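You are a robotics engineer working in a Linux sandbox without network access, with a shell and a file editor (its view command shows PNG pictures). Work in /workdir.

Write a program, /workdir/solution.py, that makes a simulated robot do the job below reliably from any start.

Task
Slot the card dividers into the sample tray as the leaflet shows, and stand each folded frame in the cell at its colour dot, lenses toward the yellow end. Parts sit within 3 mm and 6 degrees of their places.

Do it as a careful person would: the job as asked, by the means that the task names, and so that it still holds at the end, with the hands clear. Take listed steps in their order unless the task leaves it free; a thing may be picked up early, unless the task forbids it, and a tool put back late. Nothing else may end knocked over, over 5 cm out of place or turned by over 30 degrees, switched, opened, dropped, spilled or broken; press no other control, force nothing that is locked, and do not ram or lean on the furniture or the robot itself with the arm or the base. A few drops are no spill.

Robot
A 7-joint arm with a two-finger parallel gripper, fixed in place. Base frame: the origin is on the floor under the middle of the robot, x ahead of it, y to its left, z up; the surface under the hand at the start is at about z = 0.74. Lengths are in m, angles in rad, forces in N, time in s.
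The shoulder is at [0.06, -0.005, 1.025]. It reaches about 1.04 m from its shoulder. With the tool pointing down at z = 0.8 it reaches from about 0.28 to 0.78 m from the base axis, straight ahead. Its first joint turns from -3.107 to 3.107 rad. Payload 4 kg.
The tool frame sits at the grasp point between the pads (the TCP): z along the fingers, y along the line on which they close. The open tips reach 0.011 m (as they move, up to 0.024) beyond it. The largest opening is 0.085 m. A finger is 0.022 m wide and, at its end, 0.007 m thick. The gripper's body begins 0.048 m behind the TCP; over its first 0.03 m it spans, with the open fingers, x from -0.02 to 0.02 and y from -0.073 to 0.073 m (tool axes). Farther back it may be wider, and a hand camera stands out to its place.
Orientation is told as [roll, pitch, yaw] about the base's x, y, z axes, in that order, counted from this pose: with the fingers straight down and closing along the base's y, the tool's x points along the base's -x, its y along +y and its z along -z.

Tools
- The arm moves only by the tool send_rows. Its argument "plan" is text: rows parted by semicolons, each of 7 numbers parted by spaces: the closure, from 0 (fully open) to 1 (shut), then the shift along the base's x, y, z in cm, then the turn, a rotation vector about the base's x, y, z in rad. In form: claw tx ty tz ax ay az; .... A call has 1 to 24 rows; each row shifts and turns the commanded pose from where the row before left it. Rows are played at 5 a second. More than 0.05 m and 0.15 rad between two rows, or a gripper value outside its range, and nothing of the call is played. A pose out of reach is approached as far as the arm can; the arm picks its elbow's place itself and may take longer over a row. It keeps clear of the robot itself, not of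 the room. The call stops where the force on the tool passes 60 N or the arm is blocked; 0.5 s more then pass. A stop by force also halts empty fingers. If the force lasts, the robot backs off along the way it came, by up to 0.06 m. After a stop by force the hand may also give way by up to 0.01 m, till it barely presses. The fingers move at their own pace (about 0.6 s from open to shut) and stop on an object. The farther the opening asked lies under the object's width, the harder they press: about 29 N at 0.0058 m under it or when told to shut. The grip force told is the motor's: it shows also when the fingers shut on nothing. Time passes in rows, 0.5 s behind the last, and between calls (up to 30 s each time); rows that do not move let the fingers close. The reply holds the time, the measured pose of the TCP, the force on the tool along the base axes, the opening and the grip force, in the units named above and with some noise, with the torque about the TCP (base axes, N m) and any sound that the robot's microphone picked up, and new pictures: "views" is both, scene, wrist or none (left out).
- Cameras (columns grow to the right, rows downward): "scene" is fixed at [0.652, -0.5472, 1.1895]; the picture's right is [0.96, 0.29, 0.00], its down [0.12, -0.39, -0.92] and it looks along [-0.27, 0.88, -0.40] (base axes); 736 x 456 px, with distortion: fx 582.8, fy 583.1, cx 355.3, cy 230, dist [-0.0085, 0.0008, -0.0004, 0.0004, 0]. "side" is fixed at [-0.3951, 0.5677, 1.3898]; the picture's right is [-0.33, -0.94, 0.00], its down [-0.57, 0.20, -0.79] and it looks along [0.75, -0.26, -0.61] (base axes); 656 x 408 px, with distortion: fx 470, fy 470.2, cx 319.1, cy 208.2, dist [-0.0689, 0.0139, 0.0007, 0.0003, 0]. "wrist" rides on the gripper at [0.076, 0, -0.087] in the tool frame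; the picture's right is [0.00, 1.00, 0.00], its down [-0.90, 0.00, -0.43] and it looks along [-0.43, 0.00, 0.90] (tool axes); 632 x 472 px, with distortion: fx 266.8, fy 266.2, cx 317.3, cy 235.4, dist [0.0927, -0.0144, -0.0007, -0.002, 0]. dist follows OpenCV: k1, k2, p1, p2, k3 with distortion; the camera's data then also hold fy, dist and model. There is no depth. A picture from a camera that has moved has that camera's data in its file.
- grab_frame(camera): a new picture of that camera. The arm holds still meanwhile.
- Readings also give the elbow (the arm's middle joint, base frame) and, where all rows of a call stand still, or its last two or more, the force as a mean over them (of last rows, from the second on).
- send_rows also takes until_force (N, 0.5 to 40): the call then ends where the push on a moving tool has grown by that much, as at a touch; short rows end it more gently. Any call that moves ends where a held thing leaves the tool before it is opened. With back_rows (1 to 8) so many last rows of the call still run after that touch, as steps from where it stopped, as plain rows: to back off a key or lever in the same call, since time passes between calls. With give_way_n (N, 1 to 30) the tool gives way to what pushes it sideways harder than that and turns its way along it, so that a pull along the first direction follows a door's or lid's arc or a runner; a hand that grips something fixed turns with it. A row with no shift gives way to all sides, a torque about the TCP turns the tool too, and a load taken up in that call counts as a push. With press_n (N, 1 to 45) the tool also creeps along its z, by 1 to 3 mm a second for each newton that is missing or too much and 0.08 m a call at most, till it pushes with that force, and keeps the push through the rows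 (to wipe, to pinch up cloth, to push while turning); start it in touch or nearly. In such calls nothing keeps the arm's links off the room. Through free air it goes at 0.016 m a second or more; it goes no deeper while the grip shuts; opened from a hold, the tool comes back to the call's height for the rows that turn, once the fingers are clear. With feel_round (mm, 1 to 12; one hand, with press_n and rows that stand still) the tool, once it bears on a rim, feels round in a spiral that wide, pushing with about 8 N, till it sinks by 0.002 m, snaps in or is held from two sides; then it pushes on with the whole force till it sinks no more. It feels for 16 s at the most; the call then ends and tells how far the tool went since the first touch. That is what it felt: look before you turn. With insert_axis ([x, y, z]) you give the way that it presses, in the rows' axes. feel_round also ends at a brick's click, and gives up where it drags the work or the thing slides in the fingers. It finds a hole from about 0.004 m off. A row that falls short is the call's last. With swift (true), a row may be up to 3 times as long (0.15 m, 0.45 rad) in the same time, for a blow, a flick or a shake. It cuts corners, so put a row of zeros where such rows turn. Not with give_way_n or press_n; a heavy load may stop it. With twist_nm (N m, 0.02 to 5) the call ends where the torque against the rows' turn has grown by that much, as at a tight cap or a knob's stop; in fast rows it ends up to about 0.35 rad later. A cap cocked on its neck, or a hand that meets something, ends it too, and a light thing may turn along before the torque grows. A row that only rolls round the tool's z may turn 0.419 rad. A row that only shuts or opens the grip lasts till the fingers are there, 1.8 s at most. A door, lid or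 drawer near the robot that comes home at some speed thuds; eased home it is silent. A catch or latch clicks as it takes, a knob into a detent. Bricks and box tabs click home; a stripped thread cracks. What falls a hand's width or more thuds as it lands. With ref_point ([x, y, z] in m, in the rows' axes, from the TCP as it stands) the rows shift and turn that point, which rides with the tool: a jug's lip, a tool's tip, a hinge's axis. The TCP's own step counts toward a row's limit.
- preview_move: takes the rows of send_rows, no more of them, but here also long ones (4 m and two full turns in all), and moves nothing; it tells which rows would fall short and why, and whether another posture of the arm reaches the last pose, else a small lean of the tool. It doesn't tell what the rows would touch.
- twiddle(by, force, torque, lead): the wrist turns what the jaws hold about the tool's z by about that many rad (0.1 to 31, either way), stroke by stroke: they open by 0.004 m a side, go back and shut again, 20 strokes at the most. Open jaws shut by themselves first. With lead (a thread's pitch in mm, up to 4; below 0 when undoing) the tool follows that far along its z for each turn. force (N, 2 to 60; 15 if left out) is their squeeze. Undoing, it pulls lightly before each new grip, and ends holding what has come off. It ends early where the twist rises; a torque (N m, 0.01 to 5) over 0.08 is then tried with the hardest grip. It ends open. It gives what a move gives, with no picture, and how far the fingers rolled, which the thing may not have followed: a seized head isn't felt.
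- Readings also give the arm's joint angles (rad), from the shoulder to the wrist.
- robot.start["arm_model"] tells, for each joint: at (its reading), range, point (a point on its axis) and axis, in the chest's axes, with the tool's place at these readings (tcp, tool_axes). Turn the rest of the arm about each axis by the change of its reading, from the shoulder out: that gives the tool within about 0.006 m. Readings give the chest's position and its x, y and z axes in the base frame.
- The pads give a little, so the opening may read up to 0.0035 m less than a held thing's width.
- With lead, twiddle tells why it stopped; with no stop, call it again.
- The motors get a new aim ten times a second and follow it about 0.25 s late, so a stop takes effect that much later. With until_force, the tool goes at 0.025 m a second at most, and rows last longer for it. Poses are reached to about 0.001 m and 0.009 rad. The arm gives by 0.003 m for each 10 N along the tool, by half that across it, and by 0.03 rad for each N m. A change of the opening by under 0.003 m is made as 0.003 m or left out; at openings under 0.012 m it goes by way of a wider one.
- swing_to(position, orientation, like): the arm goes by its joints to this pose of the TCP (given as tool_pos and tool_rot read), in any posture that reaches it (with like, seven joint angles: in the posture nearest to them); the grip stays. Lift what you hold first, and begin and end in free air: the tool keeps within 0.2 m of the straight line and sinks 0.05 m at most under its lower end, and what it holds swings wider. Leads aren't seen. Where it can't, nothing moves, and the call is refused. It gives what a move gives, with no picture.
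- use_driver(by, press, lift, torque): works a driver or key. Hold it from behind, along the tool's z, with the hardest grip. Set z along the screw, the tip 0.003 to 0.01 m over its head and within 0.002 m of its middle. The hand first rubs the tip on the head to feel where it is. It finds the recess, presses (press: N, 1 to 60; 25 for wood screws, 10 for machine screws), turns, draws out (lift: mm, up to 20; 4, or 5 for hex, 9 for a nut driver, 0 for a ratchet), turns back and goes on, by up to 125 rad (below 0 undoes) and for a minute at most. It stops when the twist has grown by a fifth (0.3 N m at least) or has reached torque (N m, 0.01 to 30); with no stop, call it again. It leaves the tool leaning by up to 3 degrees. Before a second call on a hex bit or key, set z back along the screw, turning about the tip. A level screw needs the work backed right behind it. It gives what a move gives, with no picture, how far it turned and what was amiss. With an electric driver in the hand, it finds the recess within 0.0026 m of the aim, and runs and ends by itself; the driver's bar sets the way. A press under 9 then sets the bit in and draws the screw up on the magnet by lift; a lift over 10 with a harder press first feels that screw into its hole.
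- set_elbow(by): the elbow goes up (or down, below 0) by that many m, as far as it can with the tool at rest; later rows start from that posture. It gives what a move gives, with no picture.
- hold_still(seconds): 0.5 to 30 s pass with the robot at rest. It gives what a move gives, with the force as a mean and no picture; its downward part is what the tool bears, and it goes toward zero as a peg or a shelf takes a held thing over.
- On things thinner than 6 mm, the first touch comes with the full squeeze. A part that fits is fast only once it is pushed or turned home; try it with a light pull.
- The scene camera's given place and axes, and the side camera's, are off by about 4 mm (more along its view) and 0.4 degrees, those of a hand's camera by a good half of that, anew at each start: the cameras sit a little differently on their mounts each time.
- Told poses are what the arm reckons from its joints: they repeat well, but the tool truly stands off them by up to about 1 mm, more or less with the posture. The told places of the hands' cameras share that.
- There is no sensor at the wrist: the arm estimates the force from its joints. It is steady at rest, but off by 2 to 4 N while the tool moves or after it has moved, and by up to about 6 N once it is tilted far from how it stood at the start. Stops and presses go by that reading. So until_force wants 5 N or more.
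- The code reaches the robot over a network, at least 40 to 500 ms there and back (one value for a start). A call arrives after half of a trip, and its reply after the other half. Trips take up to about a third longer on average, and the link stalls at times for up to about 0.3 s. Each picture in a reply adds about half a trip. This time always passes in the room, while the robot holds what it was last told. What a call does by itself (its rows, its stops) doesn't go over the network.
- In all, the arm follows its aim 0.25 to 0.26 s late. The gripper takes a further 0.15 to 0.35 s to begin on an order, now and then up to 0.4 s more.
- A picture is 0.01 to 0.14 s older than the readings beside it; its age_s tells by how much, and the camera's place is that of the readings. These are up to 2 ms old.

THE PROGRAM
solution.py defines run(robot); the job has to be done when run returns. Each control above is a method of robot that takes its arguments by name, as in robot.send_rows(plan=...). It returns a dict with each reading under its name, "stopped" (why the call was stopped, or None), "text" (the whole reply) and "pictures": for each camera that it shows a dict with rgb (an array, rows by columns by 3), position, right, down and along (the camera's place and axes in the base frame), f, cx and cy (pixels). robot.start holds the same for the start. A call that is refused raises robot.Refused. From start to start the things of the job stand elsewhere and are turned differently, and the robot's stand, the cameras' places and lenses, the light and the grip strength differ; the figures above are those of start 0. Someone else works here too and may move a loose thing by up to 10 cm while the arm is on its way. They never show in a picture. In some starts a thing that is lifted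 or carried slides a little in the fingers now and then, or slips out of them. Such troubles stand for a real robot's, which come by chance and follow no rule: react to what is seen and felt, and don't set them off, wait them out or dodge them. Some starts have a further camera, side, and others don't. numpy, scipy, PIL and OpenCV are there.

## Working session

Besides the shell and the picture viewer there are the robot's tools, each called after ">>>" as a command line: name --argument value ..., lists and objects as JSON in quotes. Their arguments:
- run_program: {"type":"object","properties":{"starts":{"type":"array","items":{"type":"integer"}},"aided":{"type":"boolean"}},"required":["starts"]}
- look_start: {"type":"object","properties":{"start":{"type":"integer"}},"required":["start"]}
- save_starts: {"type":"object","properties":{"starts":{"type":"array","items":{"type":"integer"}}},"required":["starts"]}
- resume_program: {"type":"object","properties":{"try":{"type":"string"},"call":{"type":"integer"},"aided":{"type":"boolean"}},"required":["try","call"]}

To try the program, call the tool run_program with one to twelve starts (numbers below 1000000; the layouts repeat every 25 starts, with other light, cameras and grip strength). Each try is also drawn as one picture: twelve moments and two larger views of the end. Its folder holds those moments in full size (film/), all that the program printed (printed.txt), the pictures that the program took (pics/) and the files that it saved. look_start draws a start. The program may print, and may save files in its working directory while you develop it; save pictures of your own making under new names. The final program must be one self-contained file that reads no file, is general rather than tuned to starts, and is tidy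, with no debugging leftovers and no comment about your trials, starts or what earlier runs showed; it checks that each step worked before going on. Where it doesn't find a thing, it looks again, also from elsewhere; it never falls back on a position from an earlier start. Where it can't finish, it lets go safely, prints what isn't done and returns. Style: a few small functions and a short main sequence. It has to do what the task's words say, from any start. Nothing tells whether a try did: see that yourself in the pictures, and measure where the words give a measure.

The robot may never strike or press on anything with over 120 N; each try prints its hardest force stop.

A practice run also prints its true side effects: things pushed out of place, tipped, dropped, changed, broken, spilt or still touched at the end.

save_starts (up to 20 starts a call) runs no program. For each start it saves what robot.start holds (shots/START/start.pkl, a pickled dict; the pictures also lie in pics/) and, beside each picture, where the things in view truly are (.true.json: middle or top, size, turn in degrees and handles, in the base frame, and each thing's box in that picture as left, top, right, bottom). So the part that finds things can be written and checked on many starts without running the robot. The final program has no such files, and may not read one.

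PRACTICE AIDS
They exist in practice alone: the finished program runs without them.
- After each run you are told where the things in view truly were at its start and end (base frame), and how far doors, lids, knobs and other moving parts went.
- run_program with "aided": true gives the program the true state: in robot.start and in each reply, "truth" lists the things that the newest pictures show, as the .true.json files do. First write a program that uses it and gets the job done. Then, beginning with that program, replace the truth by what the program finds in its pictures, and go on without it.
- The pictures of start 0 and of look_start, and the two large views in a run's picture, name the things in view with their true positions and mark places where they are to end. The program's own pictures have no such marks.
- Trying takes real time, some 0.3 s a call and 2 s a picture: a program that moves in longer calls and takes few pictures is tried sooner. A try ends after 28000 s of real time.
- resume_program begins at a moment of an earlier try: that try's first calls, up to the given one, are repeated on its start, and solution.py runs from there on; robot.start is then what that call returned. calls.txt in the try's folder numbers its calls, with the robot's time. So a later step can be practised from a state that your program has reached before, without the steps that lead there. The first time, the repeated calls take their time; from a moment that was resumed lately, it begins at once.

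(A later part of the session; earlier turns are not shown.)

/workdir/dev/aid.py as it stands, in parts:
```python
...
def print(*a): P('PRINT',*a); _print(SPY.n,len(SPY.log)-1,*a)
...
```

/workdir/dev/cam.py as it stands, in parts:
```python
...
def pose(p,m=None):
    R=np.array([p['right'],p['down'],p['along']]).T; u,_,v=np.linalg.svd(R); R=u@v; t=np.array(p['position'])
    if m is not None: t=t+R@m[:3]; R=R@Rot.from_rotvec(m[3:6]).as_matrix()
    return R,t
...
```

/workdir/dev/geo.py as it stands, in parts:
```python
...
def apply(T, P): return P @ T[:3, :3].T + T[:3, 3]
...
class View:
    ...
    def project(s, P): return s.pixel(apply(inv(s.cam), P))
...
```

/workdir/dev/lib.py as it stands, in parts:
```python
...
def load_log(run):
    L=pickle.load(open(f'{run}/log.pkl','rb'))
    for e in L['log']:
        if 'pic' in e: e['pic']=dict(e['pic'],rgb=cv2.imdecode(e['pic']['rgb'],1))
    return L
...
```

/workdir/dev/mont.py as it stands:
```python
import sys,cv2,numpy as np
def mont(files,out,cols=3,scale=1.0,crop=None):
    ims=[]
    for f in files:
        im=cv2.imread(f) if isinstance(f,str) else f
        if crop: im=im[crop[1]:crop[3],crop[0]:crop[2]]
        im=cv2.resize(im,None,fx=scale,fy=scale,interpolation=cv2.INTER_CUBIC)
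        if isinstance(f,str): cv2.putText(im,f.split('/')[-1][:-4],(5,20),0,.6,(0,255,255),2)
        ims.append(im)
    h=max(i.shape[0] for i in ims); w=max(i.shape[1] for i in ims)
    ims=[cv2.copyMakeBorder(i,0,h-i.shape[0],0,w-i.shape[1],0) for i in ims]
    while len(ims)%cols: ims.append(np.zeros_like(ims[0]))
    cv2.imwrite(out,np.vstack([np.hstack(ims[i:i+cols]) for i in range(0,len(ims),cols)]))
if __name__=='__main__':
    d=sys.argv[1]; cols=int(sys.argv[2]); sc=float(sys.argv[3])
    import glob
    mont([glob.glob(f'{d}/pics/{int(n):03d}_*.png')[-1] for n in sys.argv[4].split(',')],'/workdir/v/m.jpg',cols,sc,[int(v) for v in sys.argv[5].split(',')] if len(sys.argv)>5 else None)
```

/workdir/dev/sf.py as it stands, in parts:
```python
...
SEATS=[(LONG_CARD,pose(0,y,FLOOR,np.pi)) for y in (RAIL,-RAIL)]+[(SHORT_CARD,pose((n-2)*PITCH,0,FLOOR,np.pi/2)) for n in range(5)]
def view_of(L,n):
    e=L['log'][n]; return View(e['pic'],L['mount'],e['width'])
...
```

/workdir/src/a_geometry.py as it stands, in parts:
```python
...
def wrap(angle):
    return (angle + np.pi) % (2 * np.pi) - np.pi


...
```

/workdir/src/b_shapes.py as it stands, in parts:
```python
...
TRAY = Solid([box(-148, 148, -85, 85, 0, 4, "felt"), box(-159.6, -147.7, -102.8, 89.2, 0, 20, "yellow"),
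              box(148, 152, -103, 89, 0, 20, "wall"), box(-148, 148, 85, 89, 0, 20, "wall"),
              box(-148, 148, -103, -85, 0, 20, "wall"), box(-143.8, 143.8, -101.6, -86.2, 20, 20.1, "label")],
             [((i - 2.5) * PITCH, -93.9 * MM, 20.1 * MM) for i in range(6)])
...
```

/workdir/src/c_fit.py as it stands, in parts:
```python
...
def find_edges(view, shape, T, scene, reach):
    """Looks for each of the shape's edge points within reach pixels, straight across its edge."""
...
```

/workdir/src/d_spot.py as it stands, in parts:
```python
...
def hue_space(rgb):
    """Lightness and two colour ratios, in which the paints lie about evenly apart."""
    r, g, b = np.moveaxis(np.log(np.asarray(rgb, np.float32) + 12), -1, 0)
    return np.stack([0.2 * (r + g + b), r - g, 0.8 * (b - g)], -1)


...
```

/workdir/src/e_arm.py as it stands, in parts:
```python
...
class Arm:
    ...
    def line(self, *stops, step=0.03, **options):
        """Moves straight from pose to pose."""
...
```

```bash
cd /workdir; cat src/g_cards.py src/h_frames.py src/z_main.py
```

```text
# ---------------------------------------------------------------- the dividers

WALL = 16 * MM      # from the tray's floor to its rim
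IN_SLOT = np.array([3, 2, 0.3, 3, 2, 8]) * MM
IN_FINGERS = np.array([5, 2, 0.5, 5, 5, 10]) * MM
UNSEATED = np.array([2, 1, 10, 30, 60, 5]) * MM


class Divider:
    """A card that goes from its holder into one of the tray's seats (its ways round in the same slots)."""

    def __init__(self, bench, name, card, holder, seats):
        self.bench, self.arm, self.name = bench, bench.arm, name
        self.card, self.half, self.holder, self.seats = card, card.boxes[0][1][0], holder, seats
        self.seat, self.slot, self.unseated = seats[0], None, None

    def grip(self, pitch=0.0, tips=11.5 * MM):
        """The hand in the card's frame, where the camera looks straight down on the card's end."""
        return pose(87 * MM - self.half, 0, tips + 11 * MM * np.sin(pitch), pitch=pitch) @ pose(z=TIP)

    def pinch(self, T, grip):
        """Takes the card by its faces; gives its pose in the hand."""
        self.arm.trim(leaned(T @ grip, TIP))
        self.arm.grip(1 * MM, 4 * MM)
        held = inv(self.arm.hand) @ T
        self.arm.lift(0.05)
        return held

    def inspect(self, name, place):
        """The fit of a card at a place in the tray or holder, seen from its side."""
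        bench = self.bench
        view = bench.visit(name, bench.easiest(name, [place @ pose(z=0.1, yaw=yaw) for yaw in (np.pi / 2, -np.pi / 2)]))
        guesses = [pose(z=(a + b) / 2, pitch=(a - b) / 2 / self.half) for a in (0, 15 * MM) for b in (0, 15 * MM)]
        return best(fit([view], self.card, bench.poses[name] @ place @ guess, bench.scene(name), UNSEATED, (6, 4, 2))
                    for guess in guesses)

    def take(self):
        """Takes the next card from the holder, with a grip that also suits a seat."""
        bench, arm, left = self.bench, self.arm, self.bench.cards[self.holder]
        if not left:
            raise Trouble("its holder is empty")
        self.slot = left[0]
        left.append(left.pop(0))
        options = [(self.slot[1] @ flip, self.grip(pitch), seat, 3 * pitch) for pitch in np.radians(range(0, 26, 2))
                   for flip in (np.eye(4), HALF_TURN) for seat in self.seats]
        holder, tray = bench.locate(self.holder), bench.locate("tray")
        slot, grip, self.seat, _ = min(
            options, key=lambda o: effort(raised(holder @ o[0] @ o[1], 0.02)) + effort(tray @ o[2] @ o[1]) + o[3])
        arm.open_to(20 * MM)
        bench.visit(self.holder, raised(slot @ grip, 0.07))
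        T = bench.poses[self.holder] @ slot
        arm.trim(leaned(raised(T @ grip, 0.025)))
        found = fit([arm.look()], self.card, T, bench.scene(self.holder)[:1], IN_SLOT, (5, 3, 2))
        if found.share > 0.5:
            return self.pinch(slid(T, found.pose), grip)
        found = self.inspect(self.holder, slot)
        if found.share < 0.6:
            raise Trouble("no card shows in the holder's slot")
        arm.travel(raised(found.pose @ grip, 0.03))
        return self.pinch(found.pose, grip)

    def tilted(self, along, z):
        """The card over its seat, with the end under the camera that high and the other end higher."""
        return pose(along - self.half, 0, z, pitch=np.radians(-2)) @ pose(self.half)

    def insert(self, held):
        """Lines the held card up with its seat, lowers it in and lets go."""
        bench, arm, card, seat = self.bench, self.arm, self.card, self.seat
        way = [pose(z=CARD_HEIGHT + 4 * MM), pose(z=0.5 * MM)] if card is SHORT_CARD else [
            self.tilted(2 * MM, WALL + 5 * MM), self.tilted(2 * MM, 10 * MM), self.tilted(-1.5 * MM, 10 * MM),
            pose(-1.5 * MM, 0, 8 * MM)]
        view = bench.visit("tray", pose(0, -0.7 * seat[1, 3]) @ seat @ pose(0.022, 0, 0.06) @ inv(held), (card, held))
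        for reaches in ((14, 8, 4, 2), (3, 2)):
            held = inv(view.hand) @ fit([view], card, view.hand @ held, bench.scene("tray"), IN_FINGERS, reaches).pose
            over = leaned(bench.poses["tray"] @ seat @ way[0] @ inv(held), -held[2, 3])
            if len(reaches) > 2:
                arm.line(over)
                view = arm.look()
                bench.measure("tray", view, [(card, view.hand @ held)])
        arm.trim(over, np.array([0.35, 0.65, 1.2, 12, 6, 5]) * MM)
        home = bench.poses["tray"] @ seat
        arm.feel(*[home @ T @ inv(home @ way[0]) @ arm.aim for T in way[1:]])
        arm.open_to(13 * MM)
        arm.lift(0.05)

    def move(self):
        if self.unseated is None:
            return self.insert(self.take())
        grip = self.grip(tips=18 * MM)
        self.arm.open_to(13 * MM)
        self.arm.travel(raised(self.unseated @ grip, 0.03))
        return self.insert(self.pinch(self.unseated, grip))

    def is_home(self):
        """Looks at the seat; keeps the pose of a card that stands in it too high."""
        bench, self.unseated = self.bench, None
        found = self.inspect("tray", self.seat)
        if found.share < 0.4 or found.count < 40:
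            return False
        bench.cards[self.holder] = [entry for entry in bench.cards[self.holder] if entry is not self.slot]
        ends = apply(inv(bench.poses["tray"] @ self.seat) @ found.pose, np.array([[-1, 0, 0], [1, 0, 0]]) * self.half)
        if ends[:, 2].max() > 2.5 * MM:
            self.unseated = found.pose
            return False
        bench.cards["tray"].append((self.card, self.seat))
        return True


def dividers(bench):
    """The long dividers go in first, and the short ones across them."""
    return [Divider(bench, f"long divider {n + 1}", LONG_CARD, "long holder", [pose(0, y, FLOOR, np.pi)])
            for n, y in enumerate((RAIL, -RAIL))] + [
            Divider(bench, f"short divider {n + 1}", SHORT_CARD, "short holder",
                    [pose((n - 2) * PITCH, 0, FLOOR, yaw) for yaw in (np.pi / 2, -np.pi / 2)]) for n in range(5)]


# ---------------------------------------------------------------- the frames

LOOSE = np.array([5, 3, 3, 150, 100, 100]) * MM
FINE = np.array([0.7, 0.7, 1.2, 12, 12, 12]) * MM
MIDDLE = pose(0, 5 * MM, 32 * MM)       # between a frame's bridge and its outer temple
STAGE = 13 * MM                         # the top of the empty short holder

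# The hand in a frame's axes, the opening to come with, and how the frame rests when it is set down.
Grip = namedtuple("Grip", "pose opening rest")


def bridge_grip(T, target):
    """For a standing frame: one finger before the bridge and one behind the temples, as upright as reach allows."""
    def hand(flip, pitch, roll):
        return MIDDLE @ pose(yaw=flip) @ pose(pitch=pitch, roll=roll) @ pose(z=TIP - 9 * MM)

    options = [(flip, pitch, roll) for flip in (0, np.pi) for pitch in np.radians(range(-28, 29, 2))
               for roll in np.radians(range(-24, 25, 3))]
    return Grip(hand(*min(options, key=lambda o: effort(T @ hand(*o)) + 2.5 * o[1] ** 2 + 5 * o[2] ** 2
                          + min(1.5, effort(target @ hand(*o[:2], 0))))), 33 * MM, STANDING)


def fallen_grip(T):
    """For a fallen frame: across a lens, leaning so that it can be set upright; out of reach, by both temples."""
    face_down = T[2, 1] > 0
    corner = (-6 * MM, 21 * MM, np.pi / 2) if face_down else (4 * MM, 23 * MM, -np.pi / 2)
    hands = [pose(x * MM, *corner) @ pose(pitch=np.radians(71)) @ pose(11 * MM, 0, 20 * MM) for x in (-34.6, 34.6)]
    hand = min(hands[:1 + face_down], key=lambda hand: stretch(T @ hand))
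    if stretch(T @ hand @ pose(z=0.03)) < REACH or not face_down:
        return Grip(hand, 63 * MM, STANDING)
    hands = [MIDDLE @ pose(roll=-np.pi / 2) @ pose(z=TIP - 3 * MM, yaw=flip) for flip in (0, np.pi)]
    return Grip(inv(T) @ leaned(min((T @ hand for hand in hands), key=effort), TIP - 8 * MM), 16 * MM, FALLEN[0])


class Frame:
    """A frame that goes into the cell at its dot, with its lenses toward the yellow end."""

    def __init__(self, bench, colour, index):
        self.bench, self.arm, self.colour, self.name = bench, bench.arm, colour, f"{colour} frame"
        self.cell = pose((index - 2.5) * PITCH - 7.3 * MM, 0, FLOOR, -np.pi / 2)
        self.off = None

    def pinch(self, T, grip, lift):
        """Comes down on the frame along the fingers and takes it; gives its pose in the hand."""
        arm, hand = self.arm, leaned(T @ grip.pose, TIP)
        over = leaned(hand @ pose(z=0.03), TIP)
        arm.open_to(grip.opening)
        arm.travel(over)
        arm.trim(over, FINE)
        if not arm.feel(hand @ inv(over) @ arm.aim):
            raise Trouble("the fingers met something on their way down")
        arm.grip(grip.opening - 15 * MM, grip.opening - 2 * MM)
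        held = inv(arm.hand) @ T
        self.bench.poses.pop(self.colour, None)
        arm.lift(lift)
        return held

    def in_hand(self, view, held, scene):
        """Measures how the frame sits in the fingers, which may have set it square to them."""
        askew = np.arcsin(np.clip(np.prod(held[1, 1:3]) / abs(held[1, 1:3]).max(), -1, 1))
        askew *= np.sign(abs(held[1, 1]) - abs(held[1, 2]))
        shares = (0, 0.5, 1) if abs(askew) > 0.05 and abs(held[1, 0]) < 0.5 else (0,)
        guesses = [view.hand @ held @ MIDDLE @ pose(roll=askew * share) @ inv(MIDDLE) for share in shares]
        found = best(fit_frame([view], self.colour, guess, scene, LOOSE) for guess in guesses)
        return inv(view.hand) @ found.pose if found.share > 0.4 else held

    def take(self, target):
        """Takes the frame from where it stands or lies; gives its pose in the hand, and the grip."""
        T = self.bench.locate(self.colour)
        grip = bridge_grip(T, target) if upright(T) else fallen_grip(T)
        sides = [raised(T @ grip.pose @ pose(0.03, y), 0.06) for y in (0.055, -0.055)]
        self.bench.visit(self.colour, inv(T) @ min(sides, key=stretch))
        held = self.pinch(self.bench.poses[self.colour], grip, 0.06)
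        return self.in_hand(self.arm.look(), held, ()), grip

    def set_down(self, T, held, height):
        """Lowers the held frame from a height until it rests, and lets go."""
        self.arm.trim(raised(T @ inv(held), height), FINE)
        self.arm.feel(raised(self.arm.aim, -height - 3 * MM))
        self.arm.release(6 * MM)

    def carry(self, name, place, held):
        """Carries the held frame to a place in the tray or on the holder."""
        bench = self.bench
        view = bench.visit(name, raised(place @ inv(held), 0.045))
        self.set_down(bench.poses[name] @ place, self.in_hand(view, held, bench.scene(name)), 0.033)
        bench.poses[self.colour] = bench.poses[name] @ place

    def stage(self, held, rest):
        """Sets the held frame on the empty short holder, from where it can be taken afresh."""
        if self.bench.cards["short holder"]:
            raise Trouble("there is no free place to set it down")
        holder = self.bench.locate("short holder")
        hands = {yaw: holder @ pose(z=STAGE, yaw=yaw) @ rest @ inv(held) for yaw in np.radians(range(0, 360, 3))}
        yaw = min(hands, key=lambda yaw: effort(raised(hands[yaw], 0.045)) + abs(polar(hands[yaw])[3]))
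        self.carry("short holder", pose(z=STAGE, yaw=yaw) @ rest, held)

    def move(self):
        target = self.bench.locate("tray") @ self.cell
        if self.off is not None:
            grip = bridge_grip(target, target)._replace(opening=31 * MM)
            return self.set_down(target, self.pinch(target @ self.off, grip, 5 * MM), 5 * MM)
        for _ in range(4):
            held, grip = self.take(target)
            if upright(held) and stretch(raised(target @ inv(held), 0.033)) < REACH + 5 * MM:
                return self.carry("tray", self.cell, held)
            self.stage(held, grip.rest)
        return None

    def is_home(self):
        """Looks into the cell; keeps how far off the frame is, if it stands there."""
        bench, self.off = self.bench, None
        stances = [self.cell @ MIDDLE @ pose(yaw=yaw) @ pose(0.035, 0, 0.075) for yaw in (np.pi / 2, -np.pi / 2)]
        view = bench.visit("tray", bench.easiest("tray", stances))
        target = bench.poses["tray"] @ self.cell
        found = fit_frame([view], self.colour, target, bench.scene("tray"), ON_BENCH)
        if found.share < 0.45:
            return False
        self.off = inv(target) @ slid(target, found.pose)
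        return norm(self.off[:2, 3]) < 1.8 * MM and abs(yaw_of(self.off)) < np.radians(3)


# ---------------------------------------------------------------- the job

def attempt(arm, step):
    """Runs a step; gives its result, or else backs off and gives what went wrong."""
    try:
        return step(), None
    except (Trouble, arm.robot.Refused) as trouble:
        with suppress(Trouble, arm.robot.Refused):
            arm.back_off()
        return None, str(trouble)


def place(arm, parts):
    """Moves the parts in turn until each is seen at its place; gives the reasons for those that never are."""
    undone = dict.fromkeys(parts)
    for _ in range(6):
        for part in list(undone):
            undone[part] = attempt(arm, part.move)[1] or "it does not sit at its place"
            if attempt(arm, part.is_home)[0]:
                del undone[part]
    return undone


def run(robot):
    arm = Arm(robot)
    bench = Bench(arm)
    if all(attempt(arm, bench.get_ready)[1] for _ in range(3)):
        print("Not done: nothing is placed, as the tray was not made out.")
        return
    undone = {}
    for divider in dividers(bench):
        undone |= place(arm, [divider])
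    frames = [Frame(bench, colour, index) for index, colour in enumerate(bench.dots)]
    undone |= place(arm, frames)
    undone |= place(arm, [frame for frame in frames if frame not in undone and not attempt(arm, frame.is_home)[0]])
    attempt(arm, lambda: arm.lift(0.1))
    for part, reason in undone.items():
        print(f"Not done: {part.name}: {reason}.")
```

```bash
cd /workdir; cat dev/aid.py dev/build.py dev/x_right.py dev/x_drop.py dev/lib.py dev/sf.py dev/ev.py
```

```text
# ================= development harness
import pickle,sys,traceback
np.set_printoptions(suppress=True,linewidth=200,precision=2)
def show(T): return np.r_[T[:3,3]*1000,np.degrees(Rotation.from_matrix(T[:3,:3]).as_euler('xyz'))]
LOG=[]; SPY=None
def P(*a): LOG.append(' '.join(str(x) for x in (SPY.n,len(SPY.log)-1,*a)))
def stack(): return '/'.join(f.name for f in traceback.extract_stack() if f.name in WATCH)
WATCH=set('survey locate get_ready visit take pinch insert inspect is_home in_hand carry stage set_down trim feel grip open_to lift travel back_off release shift'.split())
class Spy:
    def __init__(s,robot):
        s.r=robot; s.start=robot.start; s.Refused=robot.Refused; s.log=[]; s.truth={}; s.last=robot.start; s.note(robot.start); s.n=0; s.now=[]; s.moves=[]; s.parts=[]
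    def note(s,r):
        for t in r.get('truth') or []:
            if 'centre' in t and 'size' in t:
                for k in list(s.truth):
                    if k[0]==t['name'] and norm(np.subtract(k[1],t['centre']))<.012: del s.truth[k]
                s.truth[(t['name'],tuple(t['centre']))]=t
    def get(s,n): return [t for t in s.truth.values() if t['name']==n]
    def grab_frame(s,**k):
        r=s.r.grab_frame(**k); s.note(r); s.n+=1; s.now=r.get('truth') or []
        p=dict(r['pictures'][k['camera']]); p['rgb']=cv2.imencode('.png',p['rgb'])[1]
        s.log.append(dict(tag=stack(),pic=p,width=s.last['grip_width'],truth=r.get('truth'),call=s.n,cam=k['camera']))
        return r
    def __getattr__(s,name):
        def f(**k):
            r=getattr(s.r,name)(**k); s.n+=1
            if 'grip_width' in r:
                s.last=r; tag=stack()
                s.moves.append((s.n,tag,{k:r[k] for k in ('time_s','tool_pos','tool_rot','contact_force','grip_width','grasp_force','stopped','joint angles')}))
                if 'short' in r['text']: P(tag,'SHORT',r['text'][:330].replace('\n',' '),r['joint angles'])
                if r['stopped'] or tag.endswith('feel') or tag.endswith('grip/open_to') or 'sound' in r['text'] or 'thud' in r['text']:
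                    P(tag,'z %.1f F %s w %.1f %s'%(1000*(r['tool_pos'][2]-TABLE),r['contact_force'],r['grip_width']*1000,str(r['stopped'])[:110]),r.get('sound',''))
            return r
        return f
def tpose(t):
    T=pose(*t['centre'][:2],TABLE,np.radians(t['yaw']))
    if t['name']=='sample tray': T=T@pose(.004,.007)
    if t['name']=='short divider holder': T=T@pose(yaw=np.pi/2)
    if 'card' in t['name']: T=raised(T,t['foot_top_z'][0]-TABLE)
    if t['name']=='sample frame':
        T=raised(T,t['foot_top_z'][0]-TABLE)
        if t['tilt']>80 and t['foot_top_z'][1]-t['foot_top_z'][0]<.016: T=T@pose(0,.0213)@FALLEN[0]
    return T
NAMES={id(TRAY):('tray','sample tray'),id(LONG_CARD):('lcard','long card divider'),id(SHORT_CARD):('scard','short card divider'),id(LONG_HOLDER):('lhold','long divider holder'),id(SHORT_HOLDER):('shold','short divider holder'),**{id(w):(c,'sample frame') for c,w in FRAMES.items()}}
_fit=fit; _best=best; _ff=fit_frame; QUIET=[0]
def note(shape,T,f):
    nm,tn=NAMES.get(id(shape),('?','?'))
    c=[t for t in SPY.now if t['name']==tn]; e=''
    if c:
        t=min(c,key=lambda t:norm((tpose(t)-f.pose)[:3,3])); d=show(inv(f.pose)@tpose(t)); e='true %.1f %.1f %.1f yaw %.1f tilt %d'%(*d[:3],(d[5]+90)%180-90,t['tilt'])
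    SPY.log[-1].setdefault('fits',[]).append((nm,T,f.pose,f.share,f.ends,f.count))
    P(stack(),nm,'%.2f %.2f %d'%f[1:],'d',show(inv(T)@f.pose),e)
def fit(views,shape,T,*a,**k):
    f=_fit(views,shape,T,*a,**k)
    if not QUIET[0] and not stack().endswith('locate'): note(shape,T,f)
    return f
def fit_frame(views,colour,T,*a):
    QUIET[0]=1; f=_ff(views,colour,T,*a); QUIET[0]=0; note(FRAMES[colour],T,f); return f
_print=print
def print(*a): P('PRINT',*a); _print(SPY.n,len(SPY.log)-1,*a)
_Bench=Bench.__init__
def _init(self,arm):
    global BENCH_; BENCH_=self; _Bench(self,arm)
Bench.__init__=_init
_spot=spot
def spot(views,rests):
    r=_spot(views,rests); P('SPOT',{k:list(map(int,show(T))) for k,T in r.items()})
    if SPY.n>32 or len(r)<(9 if rests else 3): print('SEARCH',stack(),len(r),[k for k,T in r.items() if not upright(T)])
    return r
_ti=Trouble.__init__
def _tinit(self,m): _ti(self,m); print('TROUBLE',stack(),m)
Trouble.__init__=_tinit
def _wrap(cls):
    mv,ih=cls.move,cls.is_home
    def move(self): P('MOVE',self.name); SPY.parts.append(self.name); return mv(self)
    def is_home(self):
        r=ih(self); P('HOME',self.name,r); return r
    cls.move,cls.is_home=move,is_home
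_wrap(Divider); _wrap(Frame)
_stage=Frame.stage
def _st(self,*a): print('STAGE',self.name); return _stage(self,*a)
Frame.stage=_st
_run=run
def run(robot):
    global SPY; SPY=Spy(robot)
    try: _run(SPY)
    finally:
        for t in SPY.now:
            if t.get('tilt',0)>12: _print('TILTED',t['name'],t['centre'],t['yaw'],t['tilt'],t['foot_top_z'])
        _print('again',[n for i,n in enumerate(SPY.parts) if n in SPY.parts[:i]],'dots',BENCH_.dots==list(FRAMES),'pics',len(SPY.log),'calls',SPY.n,'time',SPY.last['time_s'])
        open('log.txt','w').write('\n'.join(LOG)+'\n')
        pickle.dump(dict(log=SPY.log,truth=list(SPY.truth.values()),mount=BENCH_.arm.mount,moves=SPY.moves,start=SPY.start.get('truth'),poses=BENCH_.poses),open('log.pkl','wb'))
import sys,glob
parts=sorted(glob.glob('/workdir/src/[a-y]_*.py'))
extra=sys.argv[1:] or ['/workdir/src/z_main.py']
open('/workdir/solution.py','w').write(''.join(open(f).read() for f in parts+extra))

def _run(robot):
    arm = Arm(robot); bench = Bench(arm)
    bench.cards = {"tray": [(d.card, d.seat) for d in dividers(bench)], "long holder": [], "short holder": []}
    arm.claw = 1 - arm.width / STROKE
    arm.travel(from_polar(0.3, 0.55, 0.95, 0))
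    bench.get_ready()
    for c in FRAMES: bench.poses.pop(c, None)
    bench.locate("green")
    for c in ("green", "brown"):
        f = Frame(bench, c, list(FRAMES).index(c))
        print(c, attempt(arm, f.move), attempt(arm, f.is_home))

def _run(robot):
    arm = Arm(robot); bench = Bench(arm)
    bench.cards = {"tray": [(d.card, d.seat) for d in dividers(bench)], "long holder": [], "short holder": []}
    arm.claw = 1 - arm.width / STROKE
    bench.get_ready()
    for i, (c, roll, h) in enumerate(zip(FRAMES, (0, 12, -14, -25, 0, -35), (0.06, 0.06, 0.06, 0.05, 0.09, 0.04))):
        f = Frame(bench, c, i); T = bench.poses[c]
        bench.visit(c, aside(T, best_bridge_grip(T, T))); T = bench.poses[c]
        held = f.pinch(T, best_bridge_grip(T, T), 33 * MM, h)
        arm.line(leaned(arm.aim @ held @ MIDDLE @ pose(roll=np.radians(roll)) @ inv(MIDDLE) @ inv(held)))
        arm.open_to(40 * MM); arm.lift(0.04); arm.look()
        t = min([t for t in SPY.now if t['name'] == 'sample frame'], key=lambda t: norm(np.subtract(t['centre'], T[:3, 3])))
        print(c, roll, h, show(T), {k: v for k, v in t.items() if k not in ('box', 'name')})
    bench.survey(0)
    print({k: show(T) for k, T in spot(bench.views, (STANDING, *FALLEN)).items()})
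import glob,json,pickle,sys,os
for _f in sorted(glob.glob('/workdir/src/[a-y]_*.py')): exec(compile(open(_f).read(),_f,'exec'))
from mont import mont
import cam as C
np.set_printoptions(suppress=True,linewidth=200,precision=2)
def draw(view,items,scale=2,reach=2,crop=None):
    im=cv2.resize(view.rgb.astype(np.uint8)[:,:,::-1],None,fx=scale,fy=scale,interpolation=cv2.INTER_CUBIC)
    for it in items:
        shape,T=it[:2]; scene=it[2] if len(it)>2 else ()
        P,_,_=shape.outline(view,T,scene); uv=view.project(apply(T,P))
        for q,ok in zip(uv,view.shows(uv,5)):
            cv2.circle(im,tuple(np.int32((q+.5)*scale*16-8)),12,(0,255,255) if ok else (255,0,255),-1,cv2.LINE_AA,4)
    return im
def show(T): return np.r_[T[:3,3]*1000,np.degrees(Rotation.from_matrix(T[:3,:3]).as_euler('xyz'))]
def load_log(run):
    L=pickle.load(open(f'{run}/log.pkl','rb'))
    for e in L['log']:
        if 'pic' in e: e['pic']=dict(e['pic'],rgb=cv2.imdecode(e['pic']['rgb'],1))
    return L
def tpose(t):
    T=pose(*t['centre'][:2],TABLE,np.radians(t['yaw']))
    if t['name']=='sample tray': T=T@pose(.004,.007)
    if t['name']=='short divider holder': T=T@pose(yaw=np.pi/2)
    if 'card' in t['name']: T=raised(T,t['foot_top_z'][0]-TABLE)
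    return T
from lib import *
# sf.py RUN n1,n2 [scale] [names] [crop]: draws the best fits in the pictures
SH={'tray':TRAY,'lcard':LONG_CARD,'scard':SHORT_CARD,'lhold':LONG_HOLDER,'shold':SHORT_HOLDER,**FRAMES}
SEATS=[(LONG_CARD,pose(0,y,FLOOR,np.pi)) for y in (RAIL,-RAIL)]+[(SHORT_CARD,pose((n-2)*PITCH,0,FLOOR,np.pi/2)) for n in range(5)]
def view_of(L,n):
    e=L['log'][n]; return View(e['pic'],L['mount'],e['width'])
if __name__=='__main__':
    L=load_log(glob.glob(f'/workdir/runs/{sys.argv[1]}*')[0]); sc=float(sys.argv[3]) if len(sys.argv)>3 else 1.5; ims=[]
    for n in map(int,sys.argv[2].split(',')):
        v=view_of(L,n); top={}
        for nm,T0,T,share,ends,count in L['log'][n].get('fits',[]):
            if nm in SH and share>top.get(nm,(0,))[0]: top[nm]=(share,T)
        want=sys.argv[4].split(',') if len(sys.argv)>4 and sys.argv[4]!='-' else [k for k in top if k!='tray' or len(top)==1]
        im=draw(v,[(SH[k],T,[(c,T@p) for c,p in SEATS] if k=='tray' else ()) for k,(s,T) in top.items() if k in want],sc)
        if len(sys.argv)>5: a,b,c,d=[int(int(x)*sc) for x in sys.argv[5].split(',')]; im=im[b:d,a:c].copy()
        cv2.putText(im,str(n),(5,20),0,.6,(0,255,255),2); ims.append(im)
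    mont(ims,'/workdir/v/m.jpg',min(2,len(ims)))
from lib import *
from scipy.optimize import least_squares
def true_tray(TT):
    t=[t for t in TT if t['name']=='sample tray'][0]; T0=tpose(t)
    C=[(c['name'][0],np.array(c['centre'])) for c in TT if 'card' in c['name'] and abs(apply(inv(T0),np.array(c['centre']))[:2]).max()<.11]
    def res(x):
        T=T0@pose(x[0]*MM,x[1]*MM,0,x[2]/100); r=[x[0]*.7,x[1]*.7,x[2]*.6]
        for k,c in C:
            p=apply(inv(T),c)
            r+=[(abs(p[1])-RAIL)/MM,p[0]/MM*.4] if k=='l' else [(p[0]-np.round(p[0]/PITCH)*PITCH)/MM,p[1]/MM*.6]
        return r
    x=least_squares(res,[0,0,0]).x; return T0@pose(x[0]*MM,x[1]*MM,0,x[2]/100)
def cell(i): return pose((i-2.5)*PITCH-7.3*MM,0,FLOOR,-np.pi/2)
```

```bash
cd /workdir; python3 - <<'E'
import re
p='src/h_frames.py'; s=open(p).read()
old=s[s.index("        askew = np.arcsin"):s.index("        shares = (0, 0.5, 1)")]
s=s.replace(old,"        askew = wrap(4 * np.arctan2(held[1, 2], held[1, 1])) / 4\n")
open(p,'w').write(s)
E
cd dev; python3 - <<'E'
from lib import *
for base in (pose(), pose(yaw=np.pi), pose(roll=-np.pi/2), pose(roll=-np.pi/2)@pose(yaw=np.pi)):
  for r in (.3,-.3):
    held=inv(base@pose(pitch=.2,roll=r))
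    a=wrap(4*np.arctan2(held[1,2],held[1,1]))/4
    print(a,(held@pose(roll=a))[1,:3])
E
cd ..; python3 dev/build.py src/z_main.py dev/aid.py dev/x_right.py; tail -3 runs/013_start15/calls.txt
```

```text
0.29436261749860093 [ 0.06  1.   -0.  ]
-0.29436261749860093 [-0.06  1.    0.  ]
-0.2943626174986007 [-0.06 -1.    0.  ]
0.2943626174986007 [ 0.06 -1.   -0.  ]
0.29436261749860115 [ 0.06  0.   -1.  ]
-0.2943626174986007 [-0.06  0.   -1.  ]
-0.2943626174986007 [-0.06 -0.    1.  ]
0.29436261749860115 [ 0.06 -0.    1.  ]
326 518.0 s send_rows
327 518.2 s grab_frame
328 520.7 s send_rows
```

>>> resume_program --try "013_start15" --call 327 --aided true

```text
start 15: the program ran to its end; ended at 855 s after 113 calls; force stops 0; side effects: none; picture: runs/014_start15/film.png
truly, at the start (base frame, m): sample tray middle [0.459, 0.345, 0.75], turned -46.0 degrees; long card divider middle [0.269, 0.252, 0.758], turned -49.0 degrees; long card divider middle [0.298, 0.277, 0.758], turned -49.0 degrees; short card divider middle [0.223, 0.667, 0.758], turned 26.0 degrees; short card divider middle [0.239, 0.635, 0.758], turned 26.0 degrees; short card divider middle [0.255, 0.602, 0.758], turned 26.0 degrees; short card divider middle [0.27, 0.57, 0.758], turned 26.0 degrees; short card divider middle [0.286, 0.537, 0.758], turned 26.0 degrees; sample frame middle [0.621, 0.241, 0.761], turned 40.0 degrees; sample frame middle [0.517, 0.117, 0.761], turned -147.0 degrees; sample frame middle [0.808, 0.116, 0.761], turned 90.0 degrees; sample frame middle [0.667, 0.003, 0.761], turned -73.0 degrees; sample frame middle [0.688, 0.357, 0.761], turned 104.0 degrees; sample frame middle [0.576, 0.064, 0.761], turned -142.0 degrees; steel test ball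 middle [0.146, 0.425, 0.752], turned -77.0 degrees; odds tin middle [0.146, 0.425, 0.749], turned -77.0 degrees
truly, at the end (base frame, m): sample tray middle [0.459, 0.344, 0.75], turned -46.0 degrees; long card divider middle [0.52, 0.398, 0.758], turned 134.0 degrees; long card divider middle [0.414, 0.294, 0.758], turned 134.0 degrees; short card divider middle [0.536, 0.275, 0.758], turned 44.0 degrees; short card divider middle [0.502, 0.311, 0.758], turned 44.0 degrees; short card divider middle [0.467, 0.346, 0.758], turned 44.0 degrees; short card divider middle [0.432, 0.381, 0.758], turned 44.0 degrees; short card divider middle [0.398, 0.417, 0.758], turned 44.0 degrees; sample frame middle [0.638, 0.218, 0.747], turned 42.0 degrees; sample frame middle [0.521, 0.115, 0.761], turned -136.0 degrees; sample frame middle [0.829, 0.11, 0.747], turned 100.0 degrees; sample frame middle [0.64, 0.007, 0.747], turned -47.0 degrees; sample frame middle [0.705, 0.361, 0.747], turned 95.0 degrees; sample frame middle [0.563, 0.087, 0.747], turned -143.0 degrees; long divider holder middle [0.284, 0.265, 0.746], turned -49.0 degrees; left temple middle [0.639, 0.213, 0.762], turned to 8.0 degrees (shut 8.0, open 90.0)
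truly, parts that move: left temple turns from 8 (shut) to 90 (open) degrees: 8 at the start, 8 to 8.1 on the way, 8 at the end; right temple turns from 0 (shut) to 90 (open) degrees: 0 at the start, 0 to 0 on the way, 0 at the end; left temple turns from 8 (shut) to 90 (open) degrees: 8.1 at the start, 8.1 to 8.1 on the way, 8.1 at the end; left temple turns from 8 (shut) to 90 (open) degrees: 8 at the start, 8 to 8 on the way, 8 at the end; left temple turns from 8 (shut) to 90 (open) degrees: 8 at the start, 8 to 8 on the way, 8 at the end; left temple turns from 8 (shut) to 90 (open) degrees: 8 at the start, 8 to 8 on the way, 8 at the end
28 11 SEARCH get_ready 4 []
47 20 SEARCH locate 6 ['blue', 'green']
50 21 TROUBLE take/visit the green frame did not show where it was
54 22 green (None, 'the green frame did not show where it was') (False, None)
72 30 SEARCH take/locate 6 ['blue', 'green']
91 38 SEARCH take/locate 6 ['blue', 'green']
109 46 SEARCH take/locate 6 ['blue', 'green']
109 46 TROUBLE take/locate the brown frame was not found
113 47 brown (None, 'the brown frame was not found') (False, None)
TILTED sample frame [0.638, 0.218, 0.747] 42.0 90 [0.74, 0.753]
TILTED sample frame [0.829, 0.11, 0.747] 100.0 90 [0.74, 0.753]
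TILTED sample frame [0.64, 0.007, 0.747] -47.0 90 [0.74, 0.753]
TILTED sample frame [0.705, 0.361, 0.747] 95.0 90 [0.74, 0.753]
TILTED sample frame [0.563, 0.087, 0.747] -143.0 90 [0.74, 0.753]
again [] dots True pics 48 calls 113 time 854.5
```

```bash
cd /workdir; cat runs/014_start15/log.txt | cut -c1-400; cd dev; python3 sf.py 014 15,16,17,21 1.3
```

```text
22 8 SPOT {'tray': [466, 349, 740, 0, 0, -45], 'long holder': [283, 266, 740, 0, 0, 131], 'short holder': [253, 601, 740, 0, 0, 26]}
28 11 get_ready tray 0.96 1.00 481 d [-0.09  0.03  0.09 -0.   -0.01  0.01] true 0.1 -1.5 -0.3 yaw -0.5 tilt 0
28 11 get_ready tray 0.83 0.93 407 d [-0.01 -0.06  0.   -0.01 -0.01  0.  ] true 0.0 -1.4 -0.3 yaw -0.5 tilt 0
28 11 get_ready tray 0.94 0.94 513 d [ 0.02 -0.04 -0.16  0.01 -0.    0.01] true -0.0 -1.4 -0.1 yaw -0.5 tilt 0
28 11 get_ready tray 0.89 0.78 1005 d [ 0.12 -1.33  0.33 -0.06 -0.03 -1.57] true 0.2 -1.4 -0.3 yaw -0.4 tilt 0
28 11 get_ready lhold 1.00 1.00 554 d [-0.25 -1.25  0.74 -0.06 -0.05 -0.73] true -0.6 -0.7 -0.7 yaw -0.3 tilt 0
28 11 get_ready shold 1.00 1.00 549 d [0.16 0.03 0.66 0.05 0.12 1.97] 
28 11 get_ready red 0.82 0.81 968 d [ 1.37 -0.4   0.48  0.1   0.04 -0.3 ] true 0.9 -0.9 -0.5 yaw 0.3 tilt 0
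28 11 get_ready blue 0.23 0.23 249 d [ 3.75 -1.96  0.08 -0.01 -0.02 -1.36] true -3.6 34.1 7.4 yaw 2.4 tilt 90
28 11 get_ready black 0.10 0.05 68 d [-0.51  0.83 -0.32  0.03 -0.01  0.53] true 99.3 250.7 7.7 yaw 51.5 tilt 90
28 11 get_ready blue 0.15 0.17 170 d [-1.81 -0.45 -0.17 -0.03 -0.   -0.13] true -2.8 36.3 7.7 yaw -58.9 tilt 90
28 11 get_ready black 0.11 0.05 89 d [-0.11 -2.16  0.03 -0.01  0.   -1.82] true -91.4 -224.8 7.4 yaw 53.8 tilt 90
28 11 get_ready brown 0.12 0.05 99 d [ 4.28  0.42 -0.06 -0.01  0.    2.3 ] true 14.1 -36.7 7.6 yaw 34.7 tilt 90
28 11 get_ready brown 0.15 0.09 121 d [ 2.05  1.63 -0.09  0.01 -0.    3.68] true -12.5 34.5 0.1 yaw 36.3 tilt 0
28 11 get_ready black 0.14 0.05 113 d [23.24 -3.   -0.27  0.01  0.01 -1.37] true -339.8 142.1 7.7 yaw -1.6 tilt 90
28 11 get_ready black 0.09 0.10 84 d [-0.6   1.37 -0.04  0.    0.01  0.03] true 0.2 18.1 7.5 yaw 45.0 tilt 90
28 11 get_ready red 0.26 0.20 283 d [-2.33  1.57  0.02  0.01 -0.01 -3.86] true 26.9 4.9 -0.0 yaw -8.1 tilt 0
28 11 SPOT {'tray': [467, 347, 740, 0, 0, -45], 'long holder': [284, 265, 740, 0, 0, -48], 'short holder': [255, 600, 740, 0, 0, -154], 'red': [522, 115, 740, 0, 0, -136]}
28 11 PRINT SEARCH get_ready 4 []
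30 12 get_ready/visit tray 0.98 0.93 449 d [-0.34  0.36  0.4  -0.09 -0.1   0.03] true 0.3 -1.8 -0.4 yaw -0.5 tilt 0
47 20 SPOT {'tray': [467, 346, 740, 0, 0, -45], 'long holder': [285, 264, 740, 0, 0, 131], 'short holder': [256, 600, 740, 0, 0, -154], 'red': [522, 114, 740, 0, 0, -136], 'blue': [657, 21, 747, 90, 0, -46], 'green': [576, 68, 747, 89, 0, -142]}
47 20 PRINT SEARCH locate 6 ['blue', 'green']
47 20 MOVE green frame
50 21 take/visit green 0.34 0.32 151 d [ 1.05  2.77  5.53  1.14 -0.63 -0.71] true -1.8 -2.9 -3.8 yaw 0.7 tilt 90
50 21 PRINT TROUBLE take/visit the green frame did not show where it was
54 22 is_home/is_home/visit tray 0.78 0.62 161 d [ 4.17 -0.91  0.27 -0.03 -0.02 -0.06] true -3.8 -0.9 -0.3 yaw -0.4 tilt 0
54 22 is_home/is_home green 0.10 0.36 43 d [-6.05 -8.18  0.01  0.01 -0.   -3.43] true -31.2 75.6 3.5 yaw 1.0 tilt 90
54 22 HOME green frame False
54 22 PRINT green (None, 'the green frame did not show where it was') (False, None)
54 22 MOVE brown frame
72 30 SPOT {'tray': [467, 346, 740, 0, 0, -45], 'long holder': [285, 264, 740, 0, 0, 131], 'short holder': [256, 600, 740, 0, 0, -154], 'red': [522, 114, 740, 0, 0, -136], 'blue': [657, 21, 747, 89, 0, -46], 'green': [575, 68, 747, 89, 0, -141]}
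72 30 PRINT SEARCH take/locate 6 ['blue', 'green']
91 38 SPOT {'tray': [467, 346, 740, 0, 0, -45], 'long holder': [285, 264, 740, 0, 0, 131], 'short holder': [256, 600, 740, 0, 0, -154], 'red': [522, 114, 740, 0, 0, -136], 'blue': [657, 21, 747, 89, 0, -46], 'green': [576, 68, 747, 89, 0, -143]}
91 38 PRINT SEARCH take/locate 6 ['blue', 'green']
109 46 SPOT {'tray': [468, 347, 740, 0, 0, -45], 'long holder': [285, 265, 740, 0, 0, -48], 'short holder': [255, 600, 740, 0, 0, -153], 'red': [522, 115, 740, 0, 0, -136], 'blue': [657, 21, 747, 89, 0, -46], 'green': [576, 69, 747, 90, 0, -142]}
109 46 PRINT SEARCH take/locate 6 ['blue', 'green']
109 46 PRINT TROUBLE take/locate the brown frame was not found
113 47 is_home/is_home/visit tray 0.99 1.00 266 d [-3.8   0.32  0.29 -0.    0.01 -0.  ] true -0.0 -1.2 -0.3 yaw -0.4 tilt 0
113 47 is_home/is_home brown 0.08 0.50 30 d [ 9.55 -2.18  0.02 -0.   -0.    0.11] true -41.4 224.3 3.5 yaw -2.5 tilt 90
113 47 HOME brown frame False
113 47 PRINT brown (None, 'the brown frame was not found') (False, None)
```

View /workdir/v/m.jpg

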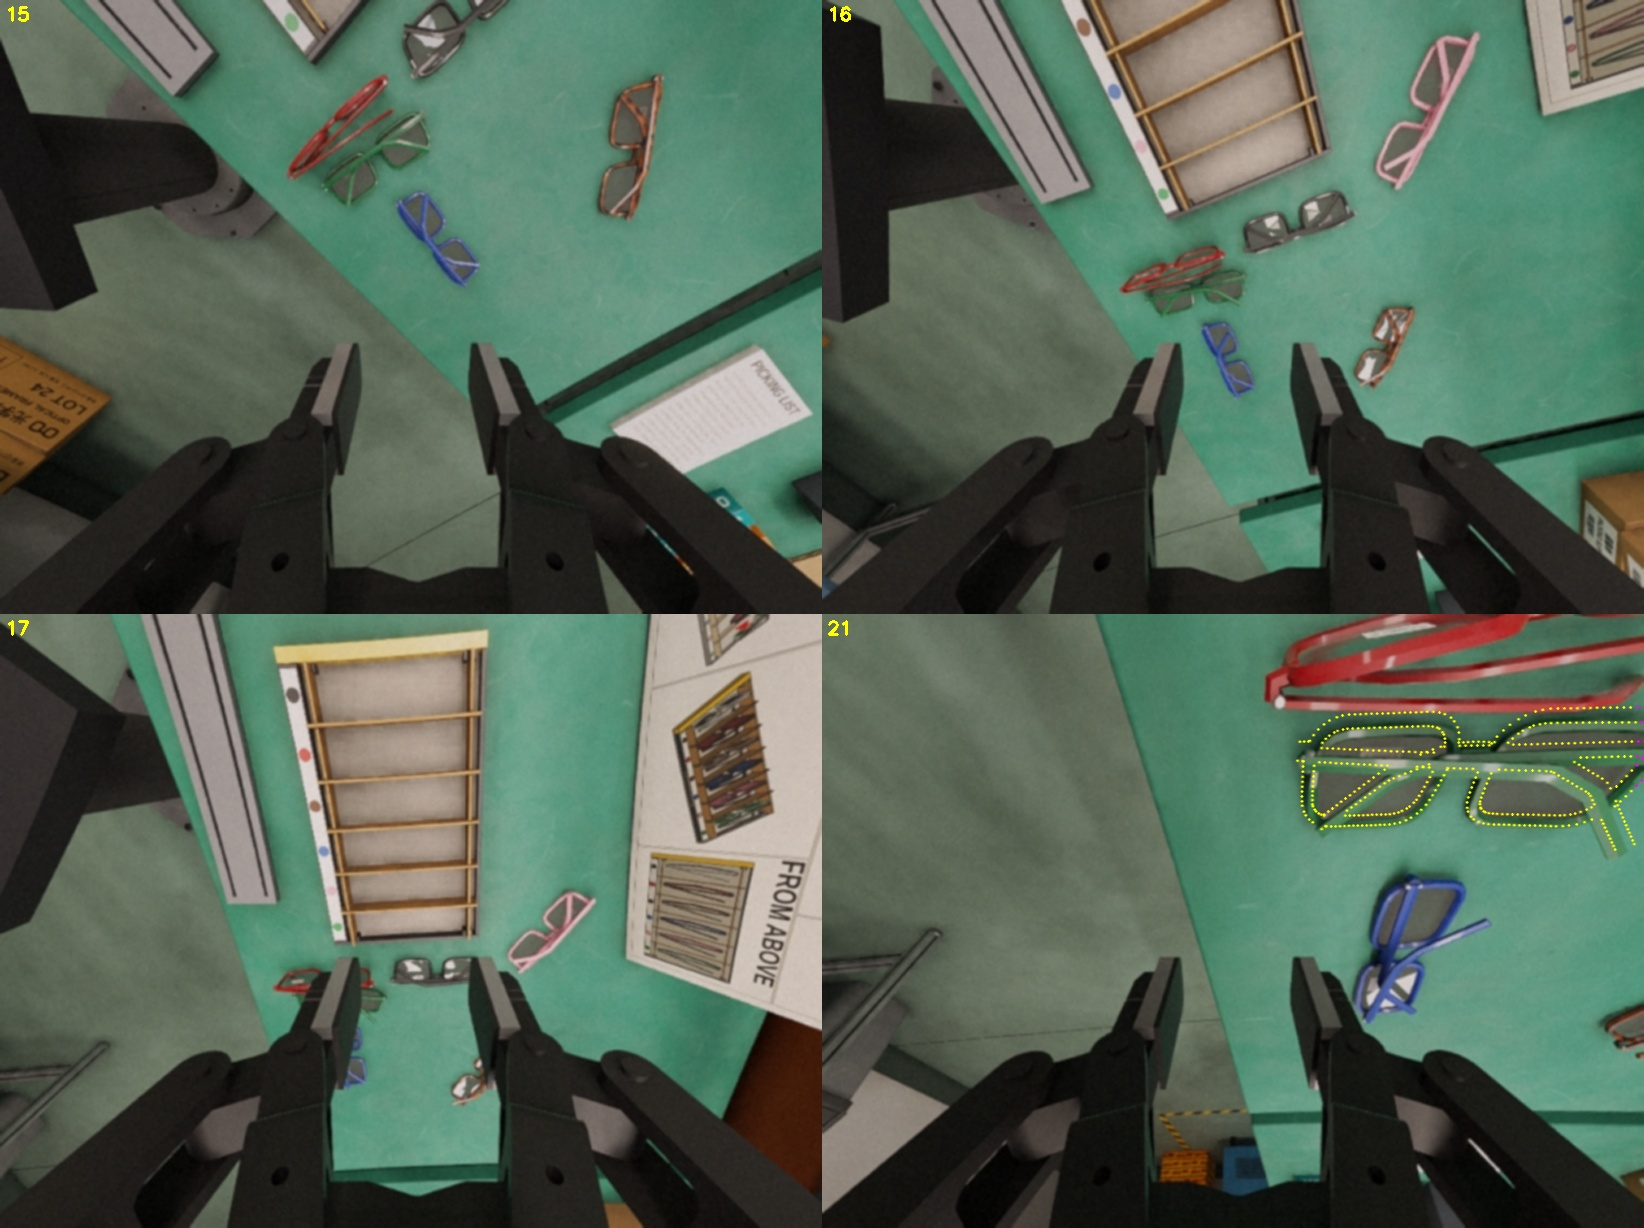

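```bash
cd /workdir/dev; python3 sf.py 014 22,47 1.3 tray; python3 - <<'E'
from lib import *
L=load_log('/workdir/runs/014_start15'); v=View(L['log'][21]['pic'],L['mount'],L['log'][21]['width'])
for p in [(400,137),(500,140),(460,232),(425,100),(330,200)]: print(v.rgb[p[1],p[0]], hue_space(v.rgb[p[1],p[0]]))
E
```

```text
[88.85 93.5  80.71] [ 2.76 -0.05 -0.1 ]
[32.3  58.69 37.15] [ 2.39 -0.47 -0.29]
[90.61 97.27 85.28] [ 2.78 -0.06 -0.09]
[81.64 77.17 68.65] [ 2.68  0.05 -0.08]
[ 81.5  137.58 112.57] [ 2.87 -0.47 -0.15]
```

View /workdir/v/m.jpg

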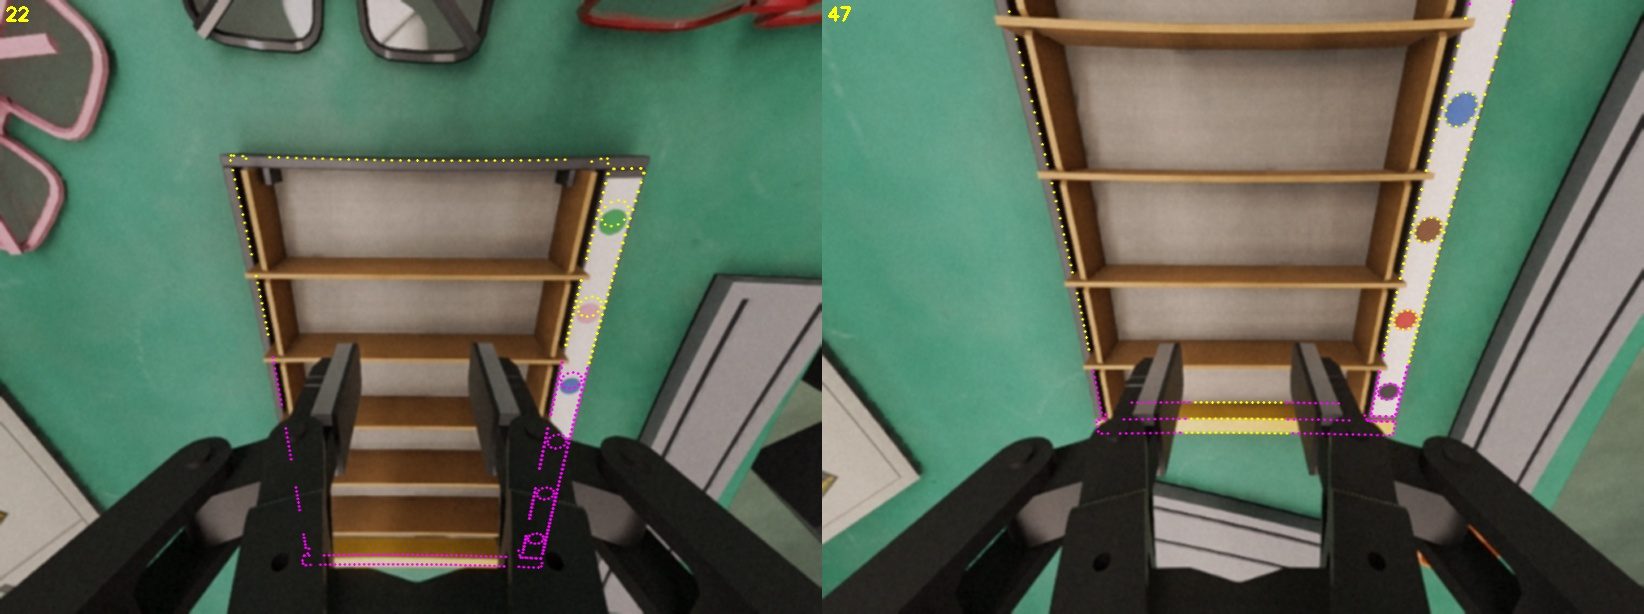

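```bash
cd /workdir/dev; cat > t_e.py <<'E'
from sf import *
L=load_log('/workdir/runs/014_start15'); n=22; v=view_of(L,n)
nm,T0,T,*_=L['log'][n]['fits'][0]
sc=[(c,T0@p) for c,p in SEATS]
ims=[]
for reach in (12,3):
    e=find_edges(v,TRAY,T0,sc,reach); s=4
    im=cv2.resize(v.rgb.astype(np.uint8)[:,:,::-1],None,fx=s,fy=s,interpolation=cv2.INTER_CUBIC)
    for p,q,f in zip(v.project(apply(T0,e.points)),e.pixels,e.found):
        a,b=[tuple(np.int32((w+.5)*s)) for w in (p,q)]
        cv2.circle(im,a,2,(0,255,255) if f else (0,0,255),-1)
        if f: cv2.line(im,a,b,(255,255,0),1)
    ims.append(im[100*s:260*s,150*s:520*s])
mont(ims,'/workdir/v/m.jpg',1)
print(v.rgb[110:140,320].astype(int))
E
python3 t_e.py
```

```text
[[ 67 101  81]
 [ 66 100  80]
 [ 65  98  78]
 [ 65  97  78]
 [ 65  96  77]
 [ 64  95  76]
 [ 63  93  75]
 [ 63  92  75]
 [ 65  92  76]
 [ 63  88  73]
 [ 56  76  63]
 [ 48  59  50]
 [ 55  57  51]
 [ 79  74  72]
 [ 99  91  89]
 [106  96  94]
 [106  96  92]
 [104  95  90]
 [101  93  88]
 [ 97  88  83]
 [ 89  79  74]
 [ 89  77  70]
 [102  90  80]
 [109  96  84]
 [113  99  85]
 [115 100  87]
 [120 104  92]
 [123 108  97]
 [125 111  99]
 [128 113 101]]
```

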